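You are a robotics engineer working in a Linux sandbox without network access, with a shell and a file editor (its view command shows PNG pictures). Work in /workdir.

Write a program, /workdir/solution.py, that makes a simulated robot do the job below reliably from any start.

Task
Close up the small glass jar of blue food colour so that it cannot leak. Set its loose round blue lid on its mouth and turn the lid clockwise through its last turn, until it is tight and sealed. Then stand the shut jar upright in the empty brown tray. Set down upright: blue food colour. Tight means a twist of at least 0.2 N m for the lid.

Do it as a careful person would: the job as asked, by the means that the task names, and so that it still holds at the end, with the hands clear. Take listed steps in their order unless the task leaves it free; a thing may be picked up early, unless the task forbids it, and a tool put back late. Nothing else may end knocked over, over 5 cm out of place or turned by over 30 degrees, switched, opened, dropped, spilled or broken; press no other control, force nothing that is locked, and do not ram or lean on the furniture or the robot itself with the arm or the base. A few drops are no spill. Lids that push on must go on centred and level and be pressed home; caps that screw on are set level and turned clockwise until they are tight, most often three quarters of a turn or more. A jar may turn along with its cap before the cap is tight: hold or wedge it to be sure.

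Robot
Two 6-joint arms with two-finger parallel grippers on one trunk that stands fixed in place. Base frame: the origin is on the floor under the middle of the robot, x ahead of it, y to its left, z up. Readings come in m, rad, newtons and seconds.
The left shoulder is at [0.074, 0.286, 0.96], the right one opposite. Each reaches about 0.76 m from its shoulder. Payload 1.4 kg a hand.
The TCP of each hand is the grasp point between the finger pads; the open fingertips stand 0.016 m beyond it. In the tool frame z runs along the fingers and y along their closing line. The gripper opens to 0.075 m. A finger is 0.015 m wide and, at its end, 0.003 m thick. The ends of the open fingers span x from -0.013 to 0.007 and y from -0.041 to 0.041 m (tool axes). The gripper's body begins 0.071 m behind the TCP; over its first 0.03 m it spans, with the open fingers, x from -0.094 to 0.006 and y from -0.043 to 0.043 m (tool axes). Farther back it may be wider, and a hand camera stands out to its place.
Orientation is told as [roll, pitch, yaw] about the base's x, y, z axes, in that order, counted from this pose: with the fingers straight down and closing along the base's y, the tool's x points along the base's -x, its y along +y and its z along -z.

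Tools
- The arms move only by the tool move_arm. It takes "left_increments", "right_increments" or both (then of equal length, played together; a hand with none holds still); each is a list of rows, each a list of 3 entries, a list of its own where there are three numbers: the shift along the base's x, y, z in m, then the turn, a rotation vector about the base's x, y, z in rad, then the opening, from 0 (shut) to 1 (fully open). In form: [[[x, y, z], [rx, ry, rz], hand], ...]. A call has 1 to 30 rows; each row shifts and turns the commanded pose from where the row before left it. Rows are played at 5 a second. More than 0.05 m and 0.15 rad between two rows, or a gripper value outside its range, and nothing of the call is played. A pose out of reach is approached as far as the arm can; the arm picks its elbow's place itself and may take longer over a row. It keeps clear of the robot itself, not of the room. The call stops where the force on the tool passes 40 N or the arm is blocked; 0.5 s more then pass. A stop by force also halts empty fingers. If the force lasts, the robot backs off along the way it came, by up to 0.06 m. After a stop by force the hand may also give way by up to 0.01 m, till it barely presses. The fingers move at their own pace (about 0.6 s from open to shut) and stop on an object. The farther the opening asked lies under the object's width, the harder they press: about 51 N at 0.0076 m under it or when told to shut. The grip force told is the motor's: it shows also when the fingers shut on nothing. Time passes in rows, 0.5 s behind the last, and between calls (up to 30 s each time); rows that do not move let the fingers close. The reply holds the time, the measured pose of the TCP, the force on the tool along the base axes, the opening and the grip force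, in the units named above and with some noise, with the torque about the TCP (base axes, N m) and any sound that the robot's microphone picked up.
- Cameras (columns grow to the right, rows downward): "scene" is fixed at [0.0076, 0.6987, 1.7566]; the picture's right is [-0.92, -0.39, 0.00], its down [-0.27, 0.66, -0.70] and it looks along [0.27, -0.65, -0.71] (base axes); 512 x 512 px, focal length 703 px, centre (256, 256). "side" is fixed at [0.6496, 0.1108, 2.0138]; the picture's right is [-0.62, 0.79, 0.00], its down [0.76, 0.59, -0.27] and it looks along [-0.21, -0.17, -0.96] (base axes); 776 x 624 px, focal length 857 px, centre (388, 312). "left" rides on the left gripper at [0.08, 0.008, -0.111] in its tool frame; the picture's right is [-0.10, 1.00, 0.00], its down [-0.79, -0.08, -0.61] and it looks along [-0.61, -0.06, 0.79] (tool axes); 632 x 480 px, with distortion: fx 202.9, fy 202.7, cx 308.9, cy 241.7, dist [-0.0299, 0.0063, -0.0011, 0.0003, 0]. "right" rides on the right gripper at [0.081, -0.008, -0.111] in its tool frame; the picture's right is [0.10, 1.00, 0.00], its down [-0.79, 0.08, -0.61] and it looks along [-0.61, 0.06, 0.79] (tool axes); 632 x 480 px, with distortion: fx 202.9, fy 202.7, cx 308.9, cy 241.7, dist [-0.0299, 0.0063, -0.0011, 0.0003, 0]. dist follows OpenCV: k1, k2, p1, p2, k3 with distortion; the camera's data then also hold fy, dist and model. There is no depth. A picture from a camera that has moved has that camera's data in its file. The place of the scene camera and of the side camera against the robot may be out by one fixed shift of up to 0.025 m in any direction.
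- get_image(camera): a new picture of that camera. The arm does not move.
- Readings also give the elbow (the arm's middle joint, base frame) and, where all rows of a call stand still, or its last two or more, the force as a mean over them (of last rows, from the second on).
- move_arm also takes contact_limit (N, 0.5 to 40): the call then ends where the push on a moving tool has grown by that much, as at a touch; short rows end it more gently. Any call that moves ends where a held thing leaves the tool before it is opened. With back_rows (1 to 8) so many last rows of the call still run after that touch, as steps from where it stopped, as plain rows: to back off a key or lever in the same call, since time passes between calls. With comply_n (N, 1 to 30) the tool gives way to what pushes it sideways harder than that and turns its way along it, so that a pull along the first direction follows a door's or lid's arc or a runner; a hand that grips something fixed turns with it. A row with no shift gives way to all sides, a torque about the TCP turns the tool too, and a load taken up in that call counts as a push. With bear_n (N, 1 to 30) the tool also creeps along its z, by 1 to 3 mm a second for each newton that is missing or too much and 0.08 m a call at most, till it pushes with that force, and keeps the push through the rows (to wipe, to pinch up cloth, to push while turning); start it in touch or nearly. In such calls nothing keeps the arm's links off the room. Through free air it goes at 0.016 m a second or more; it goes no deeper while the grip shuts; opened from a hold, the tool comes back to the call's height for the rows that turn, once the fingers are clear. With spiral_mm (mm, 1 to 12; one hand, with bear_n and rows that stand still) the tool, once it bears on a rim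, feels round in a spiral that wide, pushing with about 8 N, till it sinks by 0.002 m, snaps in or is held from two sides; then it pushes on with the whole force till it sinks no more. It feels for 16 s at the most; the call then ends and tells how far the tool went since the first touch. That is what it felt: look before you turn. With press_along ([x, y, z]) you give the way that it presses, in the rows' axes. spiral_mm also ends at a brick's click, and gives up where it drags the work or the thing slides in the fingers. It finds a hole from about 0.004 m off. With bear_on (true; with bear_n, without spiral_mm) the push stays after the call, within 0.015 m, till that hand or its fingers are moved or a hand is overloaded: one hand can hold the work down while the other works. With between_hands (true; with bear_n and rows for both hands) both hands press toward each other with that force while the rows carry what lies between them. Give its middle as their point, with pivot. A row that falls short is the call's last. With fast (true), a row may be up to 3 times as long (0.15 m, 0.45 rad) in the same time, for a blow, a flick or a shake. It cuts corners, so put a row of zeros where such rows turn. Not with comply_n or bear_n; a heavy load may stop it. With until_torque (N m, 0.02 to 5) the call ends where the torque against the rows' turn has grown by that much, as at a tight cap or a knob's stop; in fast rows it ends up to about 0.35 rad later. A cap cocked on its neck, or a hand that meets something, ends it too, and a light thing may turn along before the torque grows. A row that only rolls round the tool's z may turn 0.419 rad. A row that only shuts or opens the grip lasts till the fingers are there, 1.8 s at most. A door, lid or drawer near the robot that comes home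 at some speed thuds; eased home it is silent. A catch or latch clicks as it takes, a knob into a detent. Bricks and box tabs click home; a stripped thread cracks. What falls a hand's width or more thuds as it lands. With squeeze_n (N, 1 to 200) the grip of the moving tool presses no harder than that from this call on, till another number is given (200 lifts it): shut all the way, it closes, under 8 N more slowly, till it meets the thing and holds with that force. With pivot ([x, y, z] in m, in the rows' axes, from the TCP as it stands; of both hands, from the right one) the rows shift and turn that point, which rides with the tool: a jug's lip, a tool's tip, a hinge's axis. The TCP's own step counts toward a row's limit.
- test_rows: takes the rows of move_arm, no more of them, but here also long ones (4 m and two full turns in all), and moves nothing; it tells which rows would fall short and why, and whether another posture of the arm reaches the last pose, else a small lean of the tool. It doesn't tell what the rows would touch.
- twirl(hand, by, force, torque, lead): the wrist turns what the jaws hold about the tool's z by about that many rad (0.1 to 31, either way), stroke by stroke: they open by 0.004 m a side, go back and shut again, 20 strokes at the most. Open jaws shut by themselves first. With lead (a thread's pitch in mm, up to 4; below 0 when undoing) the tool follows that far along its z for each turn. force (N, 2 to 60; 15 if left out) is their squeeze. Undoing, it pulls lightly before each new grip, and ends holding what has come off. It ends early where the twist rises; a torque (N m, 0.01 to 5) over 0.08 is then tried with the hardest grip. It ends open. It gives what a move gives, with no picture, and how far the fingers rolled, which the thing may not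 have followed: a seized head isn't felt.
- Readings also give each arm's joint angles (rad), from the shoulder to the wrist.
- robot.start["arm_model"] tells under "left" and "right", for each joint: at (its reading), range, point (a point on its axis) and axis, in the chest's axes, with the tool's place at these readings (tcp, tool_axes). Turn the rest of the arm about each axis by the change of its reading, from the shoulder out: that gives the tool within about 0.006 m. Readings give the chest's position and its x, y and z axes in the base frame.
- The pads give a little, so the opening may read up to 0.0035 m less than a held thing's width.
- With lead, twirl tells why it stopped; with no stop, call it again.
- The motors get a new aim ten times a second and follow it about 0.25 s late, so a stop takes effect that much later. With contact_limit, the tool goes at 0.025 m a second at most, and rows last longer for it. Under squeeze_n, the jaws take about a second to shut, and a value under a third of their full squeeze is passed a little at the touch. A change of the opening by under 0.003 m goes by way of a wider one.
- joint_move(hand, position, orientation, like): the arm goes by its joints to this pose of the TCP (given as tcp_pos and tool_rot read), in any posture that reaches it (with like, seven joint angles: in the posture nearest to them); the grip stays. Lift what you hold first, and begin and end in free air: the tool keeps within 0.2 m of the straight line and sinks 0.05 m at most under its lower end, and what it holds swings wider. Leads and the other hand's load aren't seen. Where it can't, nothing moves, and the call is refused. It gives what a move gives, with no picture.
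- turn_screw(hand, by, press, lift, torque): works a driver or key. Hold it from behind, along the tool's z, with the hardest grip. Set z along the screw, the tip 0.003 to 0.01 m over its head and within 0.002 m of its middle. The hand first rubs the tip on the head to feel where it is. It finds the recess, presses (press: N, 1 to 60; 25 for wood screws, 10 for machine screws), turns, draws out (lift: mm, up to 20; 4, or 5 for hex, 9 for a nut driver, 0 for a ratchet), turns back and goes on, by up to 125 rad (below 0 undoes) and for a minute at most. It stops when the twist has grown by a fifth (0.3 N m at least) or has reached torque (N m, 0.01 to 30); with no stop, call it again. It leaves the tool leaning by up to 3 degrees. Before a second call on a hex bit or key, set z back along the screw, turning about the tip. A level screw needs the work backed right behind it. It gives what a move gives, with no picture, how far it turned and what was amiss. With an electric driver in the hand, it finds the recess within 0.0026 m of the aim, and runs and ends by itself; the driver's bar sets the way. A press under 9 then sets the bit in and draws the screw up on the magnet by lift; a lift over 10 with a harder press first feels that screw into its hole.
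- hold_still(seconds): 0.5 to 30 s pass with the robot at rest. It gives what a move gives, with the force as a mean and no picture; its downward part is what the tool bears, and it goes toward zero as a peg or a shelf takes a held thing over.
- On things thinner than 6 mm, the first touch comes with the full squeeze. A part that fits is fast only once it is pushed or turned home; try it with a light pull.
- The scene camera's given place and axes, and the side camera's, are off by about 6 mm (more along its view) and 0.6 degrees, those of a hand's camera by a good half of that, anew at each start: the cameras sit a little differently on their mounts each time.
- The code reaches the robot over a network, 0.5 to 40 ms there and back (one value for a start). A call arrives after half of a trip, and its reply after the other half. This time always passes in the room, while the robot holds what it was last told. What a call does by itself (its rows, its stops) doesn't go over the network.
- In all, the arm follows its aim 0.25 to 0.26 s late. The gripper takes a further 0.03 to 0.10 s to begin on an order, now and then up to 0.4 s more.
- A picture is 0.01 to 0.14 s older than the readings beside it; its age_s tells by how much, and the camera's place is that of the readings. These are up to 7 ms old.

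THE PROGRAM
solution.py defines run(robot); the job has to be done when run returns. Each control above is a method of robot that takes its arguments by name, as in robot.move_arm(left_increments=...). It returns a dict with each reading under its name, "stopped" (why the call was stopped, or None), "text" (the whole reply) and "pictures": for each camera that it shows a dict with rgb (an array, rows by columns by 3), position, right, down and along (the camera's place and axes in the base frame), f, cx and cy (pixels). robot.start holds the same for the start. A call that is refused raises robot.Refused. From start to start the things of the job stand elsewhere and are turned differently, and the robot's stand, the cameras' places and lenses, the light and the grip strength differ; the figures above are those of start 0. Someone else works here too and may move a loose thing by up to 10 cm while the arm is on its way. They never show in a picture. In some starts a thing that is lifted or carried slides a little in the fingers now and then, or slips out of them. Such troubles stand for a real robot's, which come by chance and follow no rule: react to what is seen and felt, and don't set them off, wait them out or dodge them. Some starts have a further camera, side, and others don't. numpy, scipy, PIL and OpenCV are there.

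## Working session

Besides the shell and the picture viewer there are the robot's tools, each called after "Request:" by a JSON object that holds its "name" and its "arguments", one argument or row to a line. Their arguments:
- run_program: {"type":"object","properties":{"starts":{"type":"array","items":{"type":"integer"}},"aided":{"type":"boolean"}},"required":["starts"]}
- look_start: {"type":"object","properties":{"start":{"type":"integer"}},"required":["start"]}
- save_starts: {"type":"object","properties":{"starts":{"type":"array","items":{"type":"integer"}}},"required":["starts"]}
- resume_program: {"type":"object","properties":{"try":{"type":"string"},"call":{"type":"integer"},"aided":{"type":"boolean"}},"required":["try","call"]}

Start 0 reads:
time_s: 0.0
left_tcp_pos: [0.2701, 0.0436, 0.9718]
left_tool_rot: [0.0, -0.007, -0.004]
left_ft_force: [0.6, -1.0, -0.4]
left_ft_torque: [-0.01, -0.02, -0.02]
left_finger_gap: 0.075
left_grasp_force: 0.0
left_joint angles: [0.792, 0.34, 0.0, 1.457, 1.34, 1.576, 0.789]
left_elbow: [0.136, 0.2231, 1.209]
right_tcp_pos: [0.3292, -0.22, 0.9713]
right_tool_rot: [0.0, -0.005, -0.002]
right_ft_force: [-0.7, 0.1, 0.0]
right_ft_torque: [0.02, -0.01, -0.01]
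right_finger_gap: 0.075
right_grasp_force: 0.0
right_joint angles: [0.25, 0.188, 0.0, 1.653, 1.295, 1.573, 0.253]
right_elbow: [0.127, -0.2829, 1.219]
chest position: [-0.0, -0.0, 0.96]
chest axes: [[1.0, 0.0004, 0.0], [-0.0004, 1.0, 0.0], [0.0, 0.0, 1.0]]
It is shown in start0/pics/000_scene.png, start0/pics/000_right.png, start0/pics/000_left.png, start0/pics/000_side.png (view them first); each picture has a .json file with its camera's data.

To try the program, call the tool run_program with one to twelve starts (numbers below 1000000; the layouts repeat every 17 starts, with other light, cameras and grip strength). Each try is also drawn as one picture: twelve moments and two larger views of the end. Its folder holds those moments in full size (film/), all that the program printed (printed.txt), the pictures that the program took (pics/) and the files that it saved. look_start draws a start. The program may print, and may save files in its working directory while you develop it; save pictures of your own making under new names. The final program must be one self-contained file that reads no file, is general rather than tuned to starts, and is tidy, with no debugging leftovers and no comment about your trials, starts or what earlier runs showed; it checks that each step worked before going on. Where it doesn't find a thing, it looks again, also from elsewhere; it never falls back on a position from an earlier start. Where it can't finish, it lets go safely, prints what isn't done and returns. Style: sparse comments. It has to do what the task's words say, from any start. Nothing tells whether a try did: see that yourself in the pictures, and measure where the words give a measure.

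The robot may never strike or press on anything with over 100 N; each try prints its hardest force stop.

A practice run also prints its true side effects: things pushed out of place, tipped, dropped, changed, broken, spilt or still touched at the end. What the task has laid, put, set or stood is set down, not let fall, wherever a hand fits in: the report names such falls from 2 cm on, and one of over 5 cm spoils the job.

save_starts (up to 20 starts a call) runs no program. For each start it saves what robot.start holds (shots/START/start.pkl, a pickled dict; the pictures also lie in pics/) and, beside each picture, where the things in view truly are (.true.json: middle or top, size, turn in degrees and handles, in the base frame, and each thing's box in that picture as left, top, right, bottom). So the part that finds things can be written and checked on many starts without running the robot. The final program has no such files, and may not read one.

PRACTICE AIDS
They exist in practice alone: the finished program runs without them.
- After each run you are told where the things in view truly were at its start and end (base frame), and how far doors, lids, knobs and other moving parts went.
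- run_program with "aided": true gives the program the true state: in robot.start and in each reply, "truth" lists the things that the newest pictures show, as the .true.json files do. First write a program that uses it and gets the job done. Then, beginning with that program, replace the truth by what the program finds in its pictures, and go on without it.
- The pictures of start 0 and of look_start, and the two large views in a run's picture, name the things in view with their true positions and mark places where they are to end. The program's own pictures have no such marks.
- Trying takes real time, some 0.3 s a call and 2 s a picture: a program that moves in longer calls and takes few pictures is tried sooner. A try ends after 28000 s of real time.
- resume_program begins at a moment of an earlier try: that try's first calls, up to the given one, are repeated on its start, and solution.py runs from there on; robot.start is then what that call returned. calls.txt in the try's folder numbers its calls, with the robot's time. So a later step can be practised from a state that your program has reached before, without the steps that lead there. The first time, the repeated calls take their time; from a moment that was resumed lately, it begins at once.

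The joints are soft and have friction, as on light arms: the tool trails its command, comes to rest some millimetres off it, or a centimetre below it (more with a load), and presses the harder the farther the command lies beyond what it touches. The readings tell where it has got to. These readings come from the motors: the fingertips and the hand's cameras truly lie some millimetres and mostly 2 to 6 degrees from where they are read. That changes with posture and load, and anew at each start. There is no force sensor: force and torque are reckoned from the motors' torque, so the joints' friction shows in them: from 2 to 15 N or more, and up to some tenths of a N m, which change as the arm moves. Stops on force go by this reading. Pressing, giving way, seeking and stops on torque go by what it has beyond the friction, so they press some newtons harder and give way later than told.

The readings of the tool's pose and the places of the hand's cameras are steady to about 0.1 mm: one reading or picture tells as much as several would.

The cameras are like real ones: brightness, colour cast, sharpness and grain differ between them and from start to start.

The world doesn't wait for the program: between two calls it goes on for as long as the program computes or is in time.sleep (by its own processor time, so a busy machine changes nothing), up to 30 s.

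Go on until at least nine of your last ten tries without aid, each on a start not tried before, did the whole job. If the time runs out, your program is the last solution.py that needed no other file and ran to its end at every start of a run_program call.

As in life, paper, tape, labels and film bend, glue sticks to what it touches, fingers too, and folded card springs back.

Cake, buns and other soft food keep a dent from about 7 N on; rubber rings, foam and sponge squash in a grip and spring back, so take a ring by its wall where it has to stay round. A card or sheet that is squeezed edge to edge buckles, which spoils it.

```bash
cd /workdir; ls -laR . | head -50; for f in start0/pics/*.json; do echo $f; cat $f; echo; done; nproc; python3 -V
```

```text
.:
total 16
drwxr-xr-x  4 agent agent 4096 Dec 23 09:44 .
drwxr-xr-x 22 root  root  4096 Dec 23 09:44 ..
drwxr-xr-x  2 agent agent 4096 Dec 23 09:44 pics
drwxr-xr-x  3 agent agent 4096 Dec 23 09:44 start0

./pics:
total 8
drwxr-xr-x 2 agent agent 4096 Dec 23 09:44 .
drwxr-xr-x 4 agent agent 4096 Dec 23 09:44 ..

./start0:
total 12
drwxr-xr-x 3 agent agent 4096 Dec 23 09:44 .
drwxr-xr-x 4 agent agent 4096 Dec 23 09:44 ..
drwxr-xr-x 2 agent agent 4096 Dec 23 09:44 pics

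./start0/pics:
total 1820
drwxr-xr-x 2 agent agent   4096 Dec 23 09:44 .
drwxr-xr-x 3 agent agent   4096 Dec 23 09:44 ..
-rw-r--r-- 1 agent agent    278 Jan  1  1970 000_left.json
-rw-r--r-- 1 agent agent 433207 Jan  1  1970 000_left.png
-rw-r--r-- 1 agent agent    279 Jan  1  1970 000_right.json
-rw-r--r-- 1 agent agent 348992 Jan  1  1970 000_right.png
-rw-r--r-- 1 agent agent    196 Jan  1  1970 000_scene.json
-rw-r--r-- 1 agent agent 397983 Jan  1  1970 000_scene.png
-rw-r--r-- 1 agent agent    198 Jan  1  1970 000_side.json
-rw-r--r-- 1 agent agent 648587 Jan  1  1970 000_side.png
start0/pics/000_left.json
{"position": [0.1886, 0.0512, 1.0817], "right": [0.1002, 0.9949, 0.0004], "down": [0.7836, -0.0791, 0.6163], "along": [0.6132, -0.0615, -0.7875], "f": 202.9, "cx": 308.9, "cy": 241.7, "fy": 202.7, "dist": [-0.0299, 0.0063, -0.0011, 0.0003, 0], "model": "radial", "age_s": 0.026}
start0/pics/000_right.json
{"position": [0.2484, -0.2277, 1.0815], "right": [-0.0955, 0.9954, -0.0013], "down": [0.7844, 0.0762, 0.6156], "along": [0.6127, 0.0578, -0.7881], "f": 202.9, "cx": 308.9, "cy": 241.7, "fy": 202.7, "dist": [-0.0299, 0.0063, -0.0011, 0.0003, 0], "model": "radial", "age_s": 0.023}
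start0/pics/000_scene.json
{"position": [0.0076, 0.6987, 1.7566], "right": [-0.9228, -0.3853, 0.0], "down": [-0.2739, 0.656, -0.7033], "along": [0.271, -0.649, -0.7109], "f": 703.4, "cx": 256.0, "cy": 256.0, "age_s": 0.101}
start0/pics/000_side.json
{"position": [0.6496, 0.1108, 2.0138], "right": [-0.6171, 0.7869, 0.0], "down": [0.7571, 0.5937, -0.2727], "along": [-0.2146, -0.1683, -0.9621], "f": 857.2, "cx": 388.0, "cy": 312.0, "age_s": 0.096}
2
Python 3.13.15
```

View /workdir/start0/pics/000_scene.png

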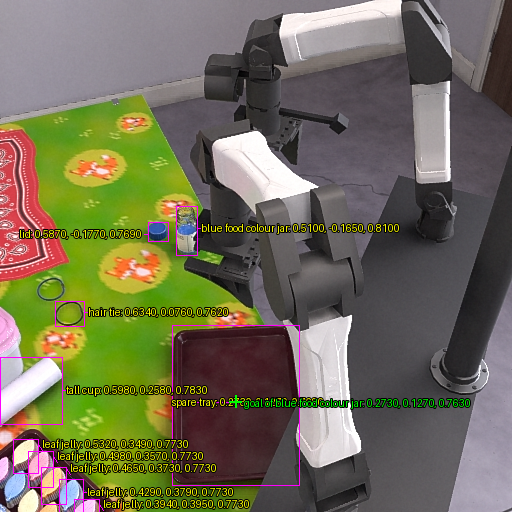

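View /workdir/start0/pics/000_side.png

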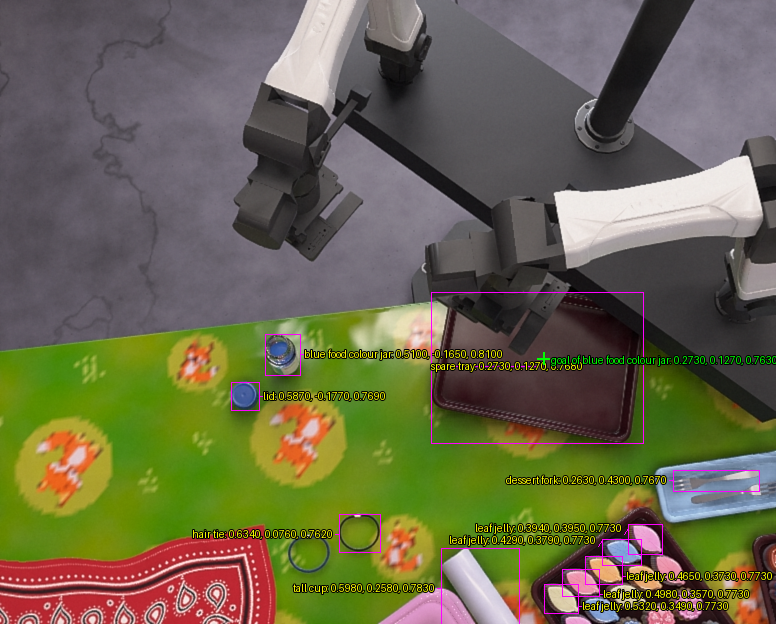

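View /workdir/start0/pics/000_left.png

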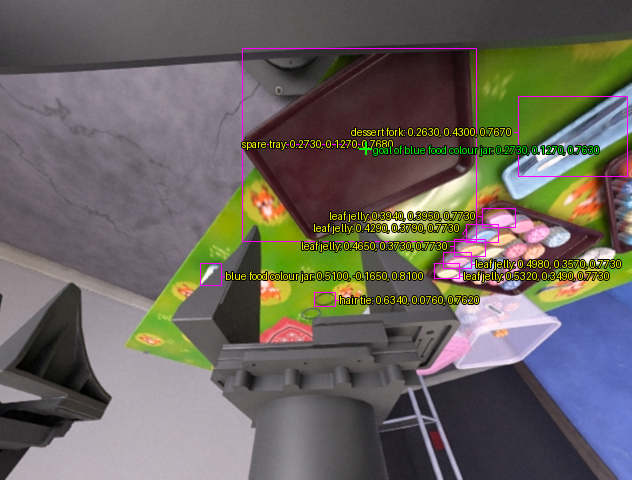

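View /workdir/start0/pics/000_right.png

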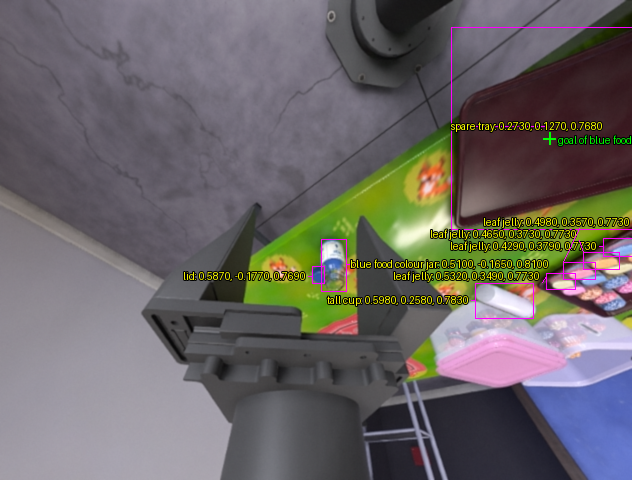

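Request:
{"name": "save_starts", "arguments": {
  "starts": [0,1,2,3,4,5,6,7,8,9,10,11,12,13,14,15,16]
}}

```text
shots/0: start.pkl, pics/000_scene.true.json, pics/000_right.true.json, pics/000_left.true.json, pics/000_side.true.json
shots/1: start.pkl, pics/000_scene.true.json, pics/000_right.true.json, pics/000_left.true.json, pics/000_side.true.json
shots/2: start.pkl, pics/000_scene.true.json, pics/000_right.true.json, pics/000_left.true.json, pics/000_side.true.json
shots/3: start.pkl, pics/000_scene.true.json, pics/000_right.true.json, pics/000_left.true.json, pics/000_side.true.json
shots/4: start.pkl, pics/000_scene.true.json, pics/000_right.true.json, pics/000_left.true.json, pics/000_side.true.json
shots/5: start.pkl, pics/000_scene.true.json, pics/000_right.true.json, pics/000_left.true.json, pics/000_side.true.json
shots/6: start.pkl, pics/000_scene.true.json, pics/000_right.true.json, pics/000_left.true.json, pics/000_side.true.json
shots/7: start.pkl, pics/000_scene.true.json, pics/000_right.true.json, pics/000_left.true.json, pics/000_side.true.json
shots/8: start.pkl, pics/000_scene.true.json, pics/000_right.true.json, pics/000_left.true.json, pics/000_side.true.json
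shots/9: start.pkl, pics/000_scene.true.json, pics/000_right.true.json, pics/000_left.true.json, pics/000_side.true.json
shots/10: start.pkl, pics/000_scene.true.json, pics/000_right.true.json, pics/000_left.true.json, pics/000_side.true.json
shots/11: start.pkl, pics/000_scene.true.json, pics/000_right.true.json, pics/000_left.true.json, pics/000_side.true.json
shots/12: start.pkl, pics/000_scene.true.json, pics/000_right.true.json, pics/000_left.true.json, pics/000_side.true.json
shots/13: start.pkl, pics/000_scene.true.json, pics/000_right.true.json, pics/000_left.true.json, pics/000_side.true.json
shots/14: start.pkl, pics/000_scene.true.json, pics/000_right.true.json, pics/000_left.true.json, pics/000_side.true.json
shots/15: start.pkl, pics/000_scene.true.json, pics/000_right.true.json, pics/000_left.true.json, pics/000_side.true.json
shots/16: start.pkl, pics/000_scene.true.json, pics/000_right.true.json, pics/000_left.true.json, pics/000_side.true.json
```

```bash
cd /workdir; ls -R shots/0 shots/1; cat shots/0/pics/000_side.true.json; echo; python3 -c "
import pickle
s=pickle.load(open('shots/0/start.pkl','rb'))
for k,v in s.items():
    if k=='pictures':
        for c,p in v.items(): print(c,{a:(b if a!='rgb' else b.shape) for a,b in p.items()})
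    else: print(k,repr(v))
"; pip list 2>/dev/null
```

```text
shots/0:
pics
start.pkl

shots/0/pics:
000_left.json
000_left.png
000_left.true.json
000_right.json
000_right.png
000_right.true.json
000_scene.json
000_scene.png
000_scene.true.json
000_side.json
000_side.png
000_side.true.json

shots/1:
pics
start.pkl

shots/1/pics:
000_left.json
000_left.png
000_left.true.json
000_right.json
000_right.png
000_right.true.json
000_scene.json
000_scene.png
000_scene.true.json
000_side.json
000_side.png
000_side.true.json
{"time_s": 0.0, "things": [{"name": "blue food colour jar", "centre": [0.51, -0.165, 0.81], "size": [0.043, 0.043, 0.1], "yaw": -102.0, "tilt": 0, "foot_top_z": [0.76, 0.86], "box": [265, 334, 300, 375]}, {"name": "rack tray", "top": [0.273, 0.127, 0.763], "size": [0.181, 0.262], "yaw": -153.0}, {"name": "spare tray", "centre": [0.273, 0.127, 0.768], "size": [0.211, 0.292, 0.017], "yaw": -153.0, "tilt": 0, "foot_top_z": [0.76, 0.777], "box": [431, 292, 643, 443]}, {"name": "lid", "centre": [0.587, -0.177, 0.769], "size": [0.039, 0.039, 0.018], "yaw": -45.0, "tilt": 0, "foot_top_z": [0.76, 0.778], "box": [231, 382, 259, 410]}, {"name": "leaf jelly", "centre": [0.429, 0.379, 0.773], "corners": [[0.445, 0.385, 0.763], [0.421, 0.404, 0.773], [0.413, 0.375, 0.763], [0.437, 0.355, 0.773]], "top_z": 0.782, "box": [602, 539, 641, 565]}, {"name": "hair tie", "centre": [0.634, 0.076, 0.762], "corners": [[0.66, 0.074, 0.762], [0.632, 0.101, 0.762], [0.607, 0.077, 0.762], [0.636, 0.049, 0.762]], "top_z": 0.762, "box": [339, 514, 380, 552]}, {"name": "leaf jelly", "centre": [0.394, 0.395, 0.773], "corners": [[0.397, 0.421, 0.773], [0.378, 0.397, 0.763], [0.392, 0.37, 0.773], [0.411, 0.394, 0.763]], "top_z": 0.782, "box": [628, 524, 662, 554]}, {"name": "leaf jelly", "centre":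 [0.465, 0.373, 0.773], "corners": [[0.481, 0.375, 0.763], [0.462, 0.398, 0.773], [0.449, 0.371, 0.763], [0.468, 0.348, 0.773]], "top_z": 0.782, "box": [585, 556, 622, 584]}, {"name": "tall cup", "centre": [0.598, 0.258, 0.783], "size": [0.046, 0.045, 0.125], "yaw": 156.0, "tilt": 89, "foot_top_z": [0.755, 0.811], "box": [441, 548, 519, 624]}, {"name": "leaf jelly", "centre": [0.498, 0.357, 0.773], "corners": [[0.514, 0.361, 0.763], [0.493, 0.383, 0.773], [0.482, 0.355, 0.763], [0.502, 0.333, 0.773]], "top_z": 0.782, "box": [562, 569, 599, 596]}, {"name": "dessert fork", "centre": [0.263, 0.43, 0.767], "size": [0.128, 0.016, 0.008], "yaw": -43.0, "tilt": 0, "foot_top_z": [0.763, 0.77], "box": [673, 470, 759, 491]}, {"name": "leaf jelly", "centre": [0.532, 0.349, 0.773], "corners": [[0.548, 0.35, 0.763], [0.532, 0.375, 0.773], [0.516, 0.349, 0.763], [0.532, 0.324, 0.773]], "top_z": 0.782, "box": [544, 584, 578, 613]}]}
stopped None
text 'time_s: 0.0\nleft_tcp_pos: [0.2701, 0.0436, 0.9718]\nleft_tool_rot: [0.0, -0.007, -0.004]\nleft_ft_force: [0.6, -1.0, -0.4]\nleft_ft_torque: [-0.01, -0.02, -0.02]\nleft_finger_gap: 0.075\nleft_grasp_force: 0.0\nleft_joint angles: [0.792, 0.34, 0.0, 1.457, 1.34, 1.576, 0.789]\nleft_elbow: [0.136, 0.2231, 1.209]\nright_tcp_pos: [0.3292, -0.22, 0.9713]\nright_tool_rot: [0.0, -0.005, -0.002]\nright_ft_force: [-0.7, 0.1, 0.0]\nright_ft_torque: [0.02, -0.01, -0.01]\nright_finger_gap: 0.075\nright_grasp_force: 0.0\nright_joint angles: [0.25, 0.188, 0.0, 1.653, 1.295, 1.573, 0.253]\nright_elbow: [0.127, -0.2829, 1.219]\nchest position: [-0.0, -0.0, 0.96]\nchest axes: [[1.0, 0.0004, 0.0], [-0.0004, 1.0, 0.0], [0.0, 0.0, 1.0]]'
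time_s 0.0
left_tcp_pos [0.2701, 0.0436, 0.9718]
left_tool_rot [0.0, -0.007, -0.004]
left_ft_force [0.6, -1.0, -0.4]
left_ft_torque [-0.01, -0.02, -0.02]
left_finger_gap 0.075
left_grasp_force 0.0
left_joint angles [0.792, 0.34, 0.0, 1.457, 1.34, 1.576, 0.789]
left_elbow [0.136, 0.2231, 1.209]
right_tcp_pos [0.3292, -0.22, 0.9713]
right_tool_rot [0.0, -0.005, -0.002]
right_ft_force [-0.7, 0.1, 0.0]
right_ft_torque [0.02, -0.01, -0.01]
right_finger_gap 0.075
right_grasp_force 0.0
right_joint angles [0.25, 0.188, 0.0, 1.653, 1.295, 1.573, 0.253]
right_elbow [0.127, -0.2829, 1.219]
chest position [-0.0, -0.0, 0.96]
chest axes [[1.0, 0.0004, 0.0], [-0.0004, 1.0, 0.0], [0.0, 0.0, 1.0]]
scene {'position': array([0.0076, 0.6987, 1.7566]), 'right': array([-0.9228, -0.3853,  0.    ]), 'down': array([-0.2739,  0.656 , -0.7033]), 'along': array([ 0.271 , -0.649 , -0.7109]), 'f': 703.4, 'cx': 256.0, 'cy': 256.0, 'age_s': 0.101, 'rgb': (512, 512, 3)}
right {'position': array([ 0.2484, -0.2277,  1.0815]), 'right': array([-0.0955,  0.9954, -0.0013]), 'down': array([0.7844, 0.0762, 0.6156]), 'along': array([ 0.6127,  0.0578, -0.7881]), 'f': 202.9, 'cx': 308.9, 'cy': 241.7, 'fy': 202.7, 'dist': array([-0.0299,  0.0063, -0.0011,  0.0003,  0.    ]), 'model': 'radial', 'age_s': 0.023, 'rgb': (480, 632, 3)}
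left {'position': array([0.1886, 0.0512, 1.0817]), 'right': array([1.002e-01, 9.949e-01, 4.000e-04]), 'down': array([ 0.7836, -0.0791,  0.6163]), 'along': array([ 0.6132, -0.0615, -0.7875]), 'f': 202.9, 'cx': 308.9, 'cy': 241.7, 'fy': 202.7, 'dist': array([-0.0299,  0.0063, -0.0011,  0.0003,  0.    ]), 'model': 'radial', 'age_s': 0.026, 'rgb': (480, 632, 3)}
side {'position': array([0.6496, 0.1108, 2.0138]), 'right': array([-0.6171,  0.7869,  0.    ]), 'down': array([ 0.7571,  0.5937, -0.2727]), 'along': array([-0.2146, -0.1683, -0.9621]), 'f': 857.2, 'cx': 388.0, 'cy': 312.0, 'age_s': 0.096, 'rgb': (624, 776, 3)}
arm_model {'left': {'at': [0.79273, 0.33964, 0.0, 1.45735, 1.34006, 1.57586, 0.78924], 'range': [[-2.58309, 3.01942], [-1.53589, 2.05949], [0.0, 0.0], [0.03491, 3.05433], [-1.53589, 1.53589], [0.03491, 3.10669], [-2.05949, 2.05949]], 'point': [[0.06, 0.3, -0.0409], [0.074, 0.2857, 0.0], [0.074, 0.2857, 0.0], [0.1358, 0.2231, 0.2489], [0.3128, 0.0435, 0.2524], [0.3408, 0.0151, 0.1786], [0.3133, 0.0432, 0.1431]], 'axis': [[0.0, 0.0, -1.0], [0.7123, 0.7019, 0.0], [0.0, 0.0, 0.0], [0.7123, 0.7019, 0.0], [0.7123, 0.7019, 0.0], [0.7019, -0.7123, 0.0046], [-0.0069, -0.0003, 1.0]], 'slides': [False, False, False, False, False, False, False], 'tcp': [0.2702, 0.0434, 0.0118], 'tool_axes': [[-1.0, 0.0035, -0.0069], [0.0035, 1.0, 0.0004], [0.0069, 0.0003, -1.0]]}, 'right': {'at': [0.25028, 0.18884, 0.0, 1.6523, 1.29521, 1.57289, 0.25272], 'range': [[-2.58309, 3.01942], [-1.53589, 2.05949], [0.0, 0.0], [0.03491, 3.05433], [-1.53589, 1.53589], [0.03491, 3.10669], [-2.05949, 2.05949]], 'point': [[0.06, -0.3, -0.0409], [0.0794, -0.295, 0.0], [0.0794, -0.295, 0.0], [0.1274, -0.2827, 0.2593], [0.3716, -0.2203, 0.2517], [0.4103, -0.2105, 0.1779], [0.3722, -0.2203, 0.1424]], 'axis':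 [[0.0, 0.0, 1.0], [-0.2477, 0.9688, 0.0], [0.0, 0.0, 0.0], [-0.2477, 0.9688, 0.0], [-0.2477, 0.9688, 0.0], [-0.9688, -0.2477, -0.0052], [0.0056, -0.0008, -1.0]], 'slides': [False, False, False, False, False, False, False], 'tcp': [0.329, -0.2203, 0.0112], 'tool_axes': [[-1.0, 0.0025, -0.0056], [0.0025, 1.0, -0.0008], [0.0056, -0.0008, -1.0]]}}
```

```bash
cd /workdir; cat > summ.py <<'E'
import pickle,json,glob,sys,os
for i in sorted(int(d) for d in os.listdir('shots')):
    s=pickle.load(open(f'shots/{i}/start.pkl','rb'))
    T={}
    seen={}
    for c in s['pictures']:
        for t in json.load(open(f'shots/{i}/pics/000_{c}.true.json'))['things']:
            T[t['name']]=t; seen.setdefault(t['name'],[]).append(c)
    print(i,list(s['pictures']),s['left_tcp_pos'],s['right_tcp_pos'],s['chest position'])
    for n in ['blue food colour jar','lid','spare tray','rack tray']:
        if n in T:
            t=dict(T[n]); t.pop('box',0); t.pop('name'); print('   ',n,t,seen[n])
    print('    others',[n for n in T if n not in ['blue food colour jar','lid','spare tray','rack tray']])
    for c in ['scene','side']:
        if c in s['pictures']:
            p=s['pictures'][c]; print('    ',c,p['position'],p['along'],p['f'],p['rgb'].shape)
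E
python3 summ.py
```

```text
0 ['scene', 'right', 'left', 'side'] [0.2701, 0.0436, 0.9718] [0.3292, -0.22, 0.9713] [-0.0, -0.0, 0.96]
    blue food colour jar {'centre': [0.51, -0.165, 0.81], 'size': [0.043, 0.043, 0.1], 'yaw': -102.0, 'tilt': 0, 'foot_top_z': [0.76, 0.86]} ['scene', 'right', 'left', 'side']
    lid {'centre': [0.587, -0.177, 0.769], 'size': [0.039, 0.039, 0.018], 'yaw': -45.0, 'tilt': 0, 'foot_top_z': [0.76, 0.778]} ['scene', 'right', 'left', 'side']
    spare tray {'centre': [0.273, 0.127, 0.768], 'size': [0.211, 0.292, 0.017], 'yaw': -153.0, 'tilt': 0, 'foot_top_z': [0.76, 0.777]} ['scene', 'right', 'left', 'side']
    rack tray {'top': [0.273, 0.127, 0.763], 'size': [0.181, 0.262], 'yaw': -153.0} ['scene', 'right', 'left', 'side']
    others ['leaf jelly', 'hair tie', 'tall cup', 'dessert fork']
     scene [0.0076 0.6987 1.7566] [ 0.271  -0.649  -0.7109] 703.4 (512, 512, 3)
     side [0.6496 0.1108 2.0138] [-0.2146 -0.1683 -0.9621] 857.2 (624, 776, 3)
1 ['scene', 'right', 'left', 'side'] [0.3002, 0.1474, 0.9717] [0.2646, -0.0671, 0.9715] [-0.0, 0.0002, 0.9601]
    blue food colour jar {'centre': [0.465, 0.071, 0.81], 'size': [0.043, 0.043, 0.1], 'yaw': -33.0, 'tilt': 0, 'foot_top_z': [0.76, 0.86]} ['scene', 'right', 'left', 'side']
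    lid {'centre': [0.622, -0.071, 0.769], 'size': [0.039, 0.039, 0.018], 'yaw': -45.0, 'tilt': 0, 'foot_top_z': [0.76, 0.778]} ['scene', 'right', 'left', 'side']
    spare tray {'centre': [0.336, 0.244, 0.768], 'size': [0.211, 0.292, 0.017], 'yaw': -136.0, 'tilt': 0, 'foot_top_z': [0.76, 0.777]} ['scene', 'right', 'left', 'side']
    rack tray {'top': [0.336, 0.244, 0.763], 'size': [0.181, 0.262], 'yaw': -136.0} ['scene', 'right', 'left', 'side']
    others ['hair tie crimp', 'leaf jelly', 'hair tie', 'tall cup', 'dessert fork']
     scene [ 0.4628 -0.6106  1.7884] [-0.0605  0.6014 -0.7967] 703.4 (512, 512, 3)
     side [0.5183 0.1349 1.6685] [-0.1527 -0.1362 -0.9789] 857.2 (624, 776, 3)
2 ['scene', 'right', 'left', 'side'] [0.3078, 0.1289, 0.9718] [0.304, -0.1368, 0.9978] [-0.0001, -0.0001, 0.96]
    blue food colour jar {'centre': [0.588, -0.049, 0.81], 'size': [0.043, 0.043, 0.1], 'yaw': -137.0, 'tilt': 0, 'foot_top_z': [0.76, 0.86]} ['scene', 'right', 'left', 'side']
    lid {'centre': [0.658, -0.106, 0.769], 'size': [0.039, 0.039, 0.018], 'yaw': -45.0, 'tilt': 0, 'foot_top_z': [0.76, 0.778]} ['scene', 'right', 'left', 'side']
    spare tray {'centre': [0.42, 0.143, 0.768], 'size': [0.211, 0.292, 0.017], 'yaw': -64.0, 'tilt': 0, 'foot_top_z': [0.76, 0.777]} ['scene', 'right', 'left', 'side']
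    rack tray {'top': [0.42, 0.143, 0.763], 'size': [0.181, 0.262], 'yaw': -64.0} ['scene', 'right', 'left', 'side']
    others ['leaf jelly', 'dessert fork', 'hair tie crimp', 'fork tray']
     scene [0.2061 0.5943 1.3275] [ 0.3305 -0.7516 -0.5708] 636.1 (512, 512, 3)
     side [ 0.623  -0.1981  1.6081] [-0.2053  0.3188 -0.9253] 802.5 (624, 776, 3)
3 ['scene', 'right', 'left', 'side'] [0.3146, 0.1144, 0.9713] [0.3306, -0.2144, 0.9713] [0.0002, 0.0001, 0.9599]
    blue food colour jar {'centre': [0.579, -0.084, 0.81], 'size': [0.043, 0.043, 0.1], 'yaw': 128.0, 'tilt': 0, 'foot_top_z': [0.76, 0.86]} ['scene', 'right', 'left', 'side']
    lid {'centre': [0.552, -0.141, 0.769], 'size': [0.039, 0.039, 0.018], 'yaw': -45.0, 'tilt': 0, 'foot_top_z': [0.76, 0.778]} ['scene', 'right', 'left', 'side']
    spare tray {'centre': [0.39, 0.112, 0.768], 'size': [0.211, 0.292, 0.017], 'yaw': 51.0, 'tilt': 0, 'foot_top_z': [0.76, 0.777]} ['scene', 'right', 'left', 'side']
    rack tray {'top': [0.39, 0.112, 0.763], 'size': [0.181, 0.262], 'yaw': 51.0} ['scene', 'right', 'left', 'side']
    others ['hair tie crimp', 'hair tie', 'tall cup', 'leaf jelly', 'cup lid']
     scene [ 1.2483 -0.0927  1.5264] [-0.8081  0.0345 -0.5881] 703.4 (512, 512, 3)
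     side [ 0.4792 -0.1773  1.6073] [-0.1179  0.2397 -0.9637] 857.2 (624, 776, 3)
4 ['scene', 'right', 'left', 'side'] [0.2725, 0.0283, 0.9724] [0.295, -0.2615, 1.0104] [0.0001, 0.0001, 0.9601]
    blue food colour jar {'centre': [0.552, -0.165, 0.81], 'size': [0.043, 0.043, 0.1], 'yaw': -92.0, 'tilt': 0, 'foot_top_z': [0.76, 0.86]} ['scene', 'right', 'left', 'side']
    lid {'centre': [0.622, -0.212, 0.769], 'size': [0.039, 0.039, 0.018], 'yaw': -45.0, 'tilt': 0, 'foot_top_z': [0.76, 0.778]} ['scene', 'right', 'left', 'side']
    spare tray {'centre': [0.32, 0.11, 0.768], 'size': [0.211, 0.292, 0.017], 'yaw': -124.0, 'tilt': 0, 'foot_top_z': [0.76, 0.777]} ['scene', 'right', 'left', 'side']
    rack tray {'top': [0.32, 0.11, 0.763], 'size': [0.181, 0.262], 'yaw': -124.0} ['scene', 'right', 'left', 'side']
    others ['leaf jelly', 'dessert fork', 'fork tray', 'tall cup', 'hair tie']
     scene [ 0.1391 -0.5766  1.447 ] [ 0.4179  0.6294 -0.6551] 703.4 (512, 512, 3)
     side [ 0.5908 -0.2052  1.6507] [-0.2592  0.2191 -0.9407] 632.4 (624, 776, 3)
5 ['scene', 'right', 'left', 'side'] [0.3446, 0.1938, 0.9716] [0.2661, -0.0617, 1.0063] [0.0001, 0.0001, 0.9601]
    blue food colour jar {'centre': [0.562, 0.106, 0.81], 'size': [0.043, 0.043, 0.1], 'yaw': 147.0, 'tilt': 0, 'foot_top_z': [0.76, 0.86]} ['scene', 'right', 'left', 'side']
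    spare tray {'centre': [0.345, 0.191, 0.768], 'size': [0.211, 0.292, 0.017], 'yaw': 53.0, 'tilt': 0, 'foot_top_z': [0.76, 0.777]} ['scene', 'right', 'left', 'side']
    rack tray {'top': [0.345, 0.191, 0.763], 'size': [0.181, 0.262], 'yaw': 53.0} ['scene', 'right', 'left', 'side']
    others ['leaf jelly', 'dessert fork', 'fork tray', 'tall cup']
     scene [1.0115 0.0848 1.3907] [-0.7701 -0.1141 -0.6277] 703.3 (512, 512, 3)
     side [0.4659 0.0642 1.6924] [-0.0675 -0.0684 -0.9954] 782.4 (624, 776, 3)
6 ['scene', 'right', 'left', 'side'] [0.2645, 0.0649, 0.9992] [0.3525, -0.2417, 0.9715] [0.0, -0.0001, 0.9599]
    blue food colour jar {'centre': [0.532, -0.077, 0.81], 'size': [0.043, 0.043, 0.1], 'yaw': -25.0, 'tilt': 0, 'foot_top_z': [0.76, 0.86]} ['scene', 'right', 'left', 'side']
    lid {'centre': [0.658, -0.177, 0.769], 'size': [0.039, 0.039, 0.018], 'yaw': -45.0, 'tilt': 0, 'foot_top_z': [0.76, 0.778]} ['scene', 'right', 'left', 'side']
    spare tray {'centre': [0.288, 0.164, 0.768], 'size': [0.211, 0.292, 0.017], 'yaw': 35.0, 'tilt': 0, 'foot_top_z': [0.76, 0.777]} ['scene', 'right', 'left', 'side']
    rack tray {'top': [0.288, 0.164, 0.763], 'size': [0.181, 0.262], 'yaw': 35.0} ['scene', 'right', 'left', 'side']
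    others ['dessert fork', 'leaf jelly', 'fork tray']
     scene [ 0.6067 -0.6334  1.3573] [-0.0996  0.8212 -0.5619] 703.4 (512, 512, 3)
     side [ 0.5482 -0.0972  1.7008] [-0.1924  0.1009 -0.9761] 573.5 (624, 776, 3)
7 ['scene', 'right', 'left', 'side'] [0.3162, 0.1117, 0.9715] [0.3251, -0.2246, 0.9719] [-0.0, 0.0002, 0.96]
    blue food colour jar {'centre': [0.631, -0.083, 0.81], 'size': [0.043, 0.043, 0.1], 'yaw': -102.0, 'tilt': 0, 'foot_top_z': [0.76, 0.86]} ['scene', 'right', 'left', 'side']
    lid {'centre': [0.552, -0.141, 0.769], 'size': [0.039, 0.039, 0.018], 'yaw': -45.0, 'tilt': 0, 'foot_top_z': [0.76, 0.778]} ['scene', 'right', 'left', 'side']
    spare tray {'centre': [0.301, 0.135, 0.768], 'size': [0.211, 0.292, 0.017], 'yaw': -38.0, 'tilt': 0, 'foot_top_z': [0.76, 0.777]} ['scene', 'right', 'left', 'side']
    rack tray {'top': [0.301, 0.135, 0.763], 'size': [0.181, 0.262], 'yaw': -38.0} ['scene', 'right', 'left', 'side']
    others ['hair tie', 'tall cup', 'leaf jelly', 'cup lid']
     scene [0.2558 0.5857 1.4279] [ 0.2296 -0.7368 -0.6359] 703.4 (512, 512, 3)
     side [ 0.4142 -0.0425  1.7011] [-0.0795  0.0586 -0.9951] 583.6 (624, 776, 3)
8 ['scene', 'right', 'left', 'side'] [0.2959, 0.1526, 1.0168] [0.3047, -0.1293, 0.9712] [-0.0001, 0.0001, 0.9599]
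    blue food colour jar {'centre': [0.566, 0.013, 0.81], 'size': [0.043, 0.043, 0.1], 'yaw': -123.0, 'tilt': 0, 'foot_top_z': [0.76, 0.86]} ['scene', 'right', 'left', 'side']
    lid {'centre': [0.587, -0.106, 0.769], 'size': [0.039, 0.039, 0.018], 'yaw': -45.0, 'tilt': 0, 'foot_top_z': [0.76, 0.778]} ['scene', 'right', 'left', 'side']
    spare tray {'centre': [0.368, 0.149, 0.768], 'size': [0.211, 0.292, 0.017], 'yaw': 31.0, 'tilt': 0, 'foot_top_z': [0.76, 0.777]} ['scene', 'right', 'left', 'side']
    rack tray {'top': [0.368, 0.149, 0.763], 'size': [0.181, 0.262], 'yaw': 31.0} ['scene', 'right', 'left', 'side']
    others ['leaf jelly', 'hair tie crimp', 'tall cup', 'hair tie', 'dessert fork', 'fork tray']
     scene [0.3164 0.5686 1.4253] [ 0.0767 -0.7232 -0.6863] 703.4 (512, 512, 3)
     side [ 0.3931 -0.07    1.6514] [ 0.0066  0.127  -0.9919] 857.2 (624, 776, 3)
9 ['scene', 'right', 'left', 'side'] [0.2984, 0.1497, 1.0118] [0.2933, -0.1596, 0.9967] [-0.0001, 0.0, 0.9599]
    blue food colour jar {'centre': [0.448, -0.031, 0.81], 'size': [0.043, 0.043, 0.1], 'yaw': 155.0, 'tilt': 0, 'foot_top_z': [0.76, 0.86]} ['scene', 'right', 'left', 'side']
    lid {'centre': [0.552, -0.141, 0.769], 'size': [0.039, 0.039, 0.018], 'yaw': -45.0, 'tilt': 0, 'foot_top_z': [0.76, 0.778]} ['scene', 'right', 'left', 'side']
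    spare tray {'centre': [0.2, 0.227, 0.768], 'size': [0.211, 0.292, 0.017], 'yaw': 40.0, 'tilt': 0, 'foot_top_z': [0.76, 0.777]} ['scene', 'right', 'left', 'side']
    rack tray {'top': [0.2, 0.227, 0.763], 'size': [0.181, 0.262], 'yaw': 40.0} ['scene', 'right', 'left', 'side']
    others ['leaf jelly', 'tall cup', 'hair tie', 'dessert fork']
     scene [0.8073 0.4437 1.399 ] [-0.5765 -0.5241 -0.6269] 533.9 (512, 512, 3)
     side [0.174  0.0399 2.0708] [ 0.108  -0.0163 -0.994 ] 857.2 (624, 776, 3)
10 ['scene', 'right', 'left', 'side'] [0.2553, 0.1023, 1.019] [0.2537, -0.4691, 1.0237] [0.0, -0.0001, 0.9601]
    blue food colour jar {'centre': [0.521, -0.053, 0.81], 'size': [0.043, 0.043, 0.1], 'yaw': 115.0, 'tilt': 0, 'foot_top_z': [0.76, 0.86]} ['scene', 'right', 'left', 'side']
    spare tray {'centre': [0.383, 0.204, 0.768], 'size': [0.211, 0.292, 0.017], 'yaw': -35.0, 'tilt': 0, 'foot_top_z': [0.76, 0.777]} ['scene', 'right', 'left', 'side']
    rack tray {'top': [0.383, 0.204, 0.763], 'size': [0.181, 0.262], 'yaw': -35.0} ['scene', 'right', 'left', 'side']
    others []
     scene [ 1.0332 -0.1257  1.4344] [-0.7434  0.0133 -0.6687] 495.3 (512, 512, 3)
     side [0.4472 0.1355 1.773 ] [-0.0233 -0.1063 -0.9941] 752.3 (624, 776, 3)
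11 ['scene', 'right', 'left', 'side'] [0.2646, 0.0619, 0.972] [0.3089, -0.125, 0.9721] [0.0001, -0.0001, 0.9599]
    blue food colour jar {'centre': [0.553, -0.056, 0.81], 'size': [0.043, 0.043, 0.1], 'yaw': 92.0, 'tilt': 0, 'foot_top_z': [0.76, 0.86]} ['scene', 'right', 'left', 'side']
    lid {'centre': [0.658, -0.177, 0.769], 'size': [0.039, 0.039, 0.018], 'yaw': -45.0, 'tilt': 0, 'foot_top_z': [0.76, 0.778]} ['scene', 'right', 'left', 'side']
    spare tray {'centre': [0.296, 0.173, 0.768], 'size': [0.211, 0.292, 0.017], 'yaw': 27.0, 'tilt': 0, 'foot_top_z': [0.76, 0.777]} ['scene', 'right', 'left', 'side']
    rack tray {'top': [0.296, 0.173, 0.763], 'size': [0.181, 0.262], 'yaw': 27.0} ['scene', 'right', 'left', 'side']
    others ['dessert fork', 'leaf jelly', 'fork tray']
     scene [1.0669 0.3786 1.7962] [-0.5516 -0.351  -0.7567] 703.4 (512, 512, 3)
     side [0.5184 0.0749 2.0788] [-0.0955 -0.0766 -0.9925] 857.2 (624, 776, 3)
12 ['scene', 'right', 'left', 'side'] [0.2707, 0.04, 0.9722] [0.2854, -0.2734, 0.9987] [-0.0, 0.0002, 0.9601]
    blue food colour jar {'centre': [0.514, -0.232, 0.81], 'size': [0.043, 0.043, 0.1], 'yaw': 141.0, 'tilt': 0, 'foot_top_z': [0.76, 0.86]} ['scene', 'right', 'left', 'side']
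    lid {'centre': [0.587, -0.177, 0.769], 'size': [0.039, 0.039, 0.018], 'yaw': -45.0, 'tilt': 0, 'foot_top_z': [0.76, 0.778]} ['scene', 'right', 'left', 'side']
    spare tray {'centre': [0.358, 0.159, 0.768], 'size': [0.211, 0.292, 0.017], 'yaw': 39.0, 'tilt': 0, 'foot_top_z': [0.76, 0.777]} ['scene', 'right', 'left', 'side']
    rack tray {'top': [0.358, 0.159, 0.763], 'size': [0.181, 0.262], 'yaw': 39.0} ['scene', 'right', 'left', 'side']
    others ['hair tie crimp', 'hair tie', 'leaf jelly', 'tall cup', 'dessert fork']
     scene [1.0073 0.0772 1.3039] [-0.8097 -0.1921 -0.5545] 650.3 (512, 512, 3)
     side [ 0.4971 -0.0076  1.675 ] [-0.1418 -0.0772 -0.9869] 857.2 (624, 776, 3)
13 ['scene', 'right', 'left', 'side'] [0.2948, 0.1557, 1.0229] [0.3039, -0.1345, 1.0108] [0.0, -0.0, 0.96]
    blue food colour jar {'centre': [0.509, 0.064, 0.81], 'size': [0.043, 0.043, 0.1], 'yaw': -63.0, 'tilt': 0, 'foot_top_z': [0.76, 0.86]} ['scene', 'right', 'left', 'side']
    lid {'centre': [0.552, -0.141, 0.769], 'size': [0.039, 0.039, 0.018], 'yaw': -45.0, 'tilt': 0, 'foot_top_z': [0.76, 0.778]} ['scene', 'right', 'left', 'side']
    spare tray {'centre': [0.228, 0.177, 0.768], 'size': [0.211, 0.292, 0.017], 'yaw': -118.0, 'tilt': 0, 'foot_top_z': [0.76, 0.777]} ['scene', 'right', 'left', 'side']
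    rack tray {'top': [0.228, 0.177, 0.763], 'size': [0.181, 0.262], 'yaw': -118.0} ['scene', 'right', 'left', 'side']
    others ['leaf jelly', 'tall cup', 'dessert fork', 'hair tie']
     scene [ 0.1077 -0.9138  1.4957] [ 0.1908  0.8529 -0.4859] 703.4 (512, 512, 3)
     side [ 0.5046 -0.0761  1.6835] [-0.2086  0.1519 -0.9661] 647.9 (624, 776, 3)
14 ['scene', 'right', 'left', 'side'] [0.2684, 0.0425, 0.9712] [0.2797, -0.1813, 1.0176] [0.0001, 0.0001, 0.96]
    blue food colour jar {'centre': [0.752, -0.148, 0.81], 'size': [0.043, 0.043, 0.1], 'yaw': 118.0, 'tilt': 0, 'foot_top_z': [0.76, 0.86]} ['scene', 'right', 'left', 'side']
    spare tray {'centre': [0.448, 0.062, 0.768], 'size': [0.211, 0.292, 0.017], 'yaw': 30.0, 'tilt': 0, 'foot_top_z': [0.76, 0.777]} ['scene', 'right', 'left', 'side']
    rack tray {'top': [0.448, 0.062, 0.763], 'size': [0.181, 0.262], 'yaw': 30.0} ['scene', 'right', 'left', 'side']
    others []
     scene [0.8842 0.4368 1.3043] [-0.4711 -0.683  -0.5582] 549.3 (512, 512, 3)
     side [ 0.8024 -0.0277  1.9926] [-0.2132 -0.0256 -0.9767] 857.2 (624, 776, 3)
15 ['scene', 'right', 'left', 'side'] [0.2964, 0.1531, 1.0269] [0.305, -0.133, 0.995] [0.0, 0.0002, 0.9601]
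    blue food colour jar {'centre': [0.712, 0.03, 0.81], 'size': [0.043, 0.043, 0.1], 'yaw': 155.0, 'tilt': 0, 'foot_top_z': [0.76, 0.86]} ['scene', 'right', 'left', 'side']
    lid {'centre': [0.622, -0.071, 0.769], 'size': [0.039, 0.039, 0.018], 'yaw': -45.0, 'tilt': 0, 'foot_top_z': [0.76, 0.778]} ['scene', 'right', 'left', 'side']
    spare tray {'centre': [0.431, 0.147, 0.768], 'size': [0.211, 0.292, 0.017], 'yaw': 131.0, 'tilt': 0, 'foot_top_z': [0.76, 0.777]} ['scene', 'right', 'left', 'side']
    rack tray {'top': [0.431, 0.147, 0.763], 'size': [0.181, 0.262], 'yaw': 131.0} ['scene', 'right', 'left', 'side']
    others ['leaf jelly']
     scene [ 1.3049 -0.1956  1.5638] [-0.7715  0.195  -0.6056] 703.4 (512, 512, 3)
     side [ 0.565  -0.0072  1.6657] [-0.1292  0.118  -0.9846] 783.9 (624, 776, 3)
16 ['scene', 'right', 'left', 'side'] [0.2658, 0.0595, 0.9719] [0.33, -0.2168, 0.9716] [0.0, 0.0, 0.9601]
    blue food colour jar {'centre': [0.464, -0.175, 0.81], 'size': [0.043, 0.043, 0.1], 'yaw': -22.0, 'tilt': 0, 'foot_top_z': [0.76, 0.86]} ['scene', 'right', 'left', 'side']
    lid {'centre': [0.622, -0.212, 0.769], 'size': [0.039, 0.039, 0.018], 'yaw': -45.0, 'tilt': 0, 'foot_top_z': [0.76, 0.778]} ['scene', 'right', 'left', 'side']
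    spare tray {'centre': [0.289, 0.168, 0.768], 'size': [0.211, 0.292, 0.017], 'yaw': -132.0, 'tilt': 0, 'foot_top_z': [0.76, 0.777]} ['scene', 'right', 'left', 'side']
    rack tray {'top': [0.289, 0.168, 0.763], 'size': [0.181, 0.262], 'yaw': -132.0} ['scene', 'right', 'left', 'side']
    others ['dessert fork', 'leaf jelly', 'fork tray', 'tall cup']
     scene [0.8328 0.1384 1.5447] [-0.5698 -0.2666 -0.7774] 544.2 (512, 512, 3)
     side [ 0.6029 -0.0876  2.0445] [-0.2207  0.0617 -0.9734] 857.2 (624, 776, 3)
```

```bash
cd /workdir; mkdir -p v; cat > mont.py <<'E'
import cv2,numpy as np,pickle,sys
def mont(ids,out):
    rows=[]
    for i in ids:
        s=pickle.load(open(f'shots/{i}/start.pkl','rb'))
        r=[]
        for c in ['scene','side','right']:
            if c in s['pictures']:
                im=s['pictures'][c]['rgb'][:,:,::-1].copy()
            else: im=np.zeros((624,776,3),np.uint8)
            h=500
            im=cv2.resize(im,(int(im.shape[1]*h/im.shape[0]),h),interpolation=cv2.INTER_AREA)
            cv2.putText(im,f'{i}',(5,25),0,0.9,(0,255,255),2)
            r.append(im)
        rows.append(np.hstack(r))
    cv2.imwrite(out,np.vstack(rows))
for k in range(0,17,3):
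    mont(range(k,min(k+3,17)),f'v/m{k}.png')
E
python3 mont.py
```

```text
(no output)
```

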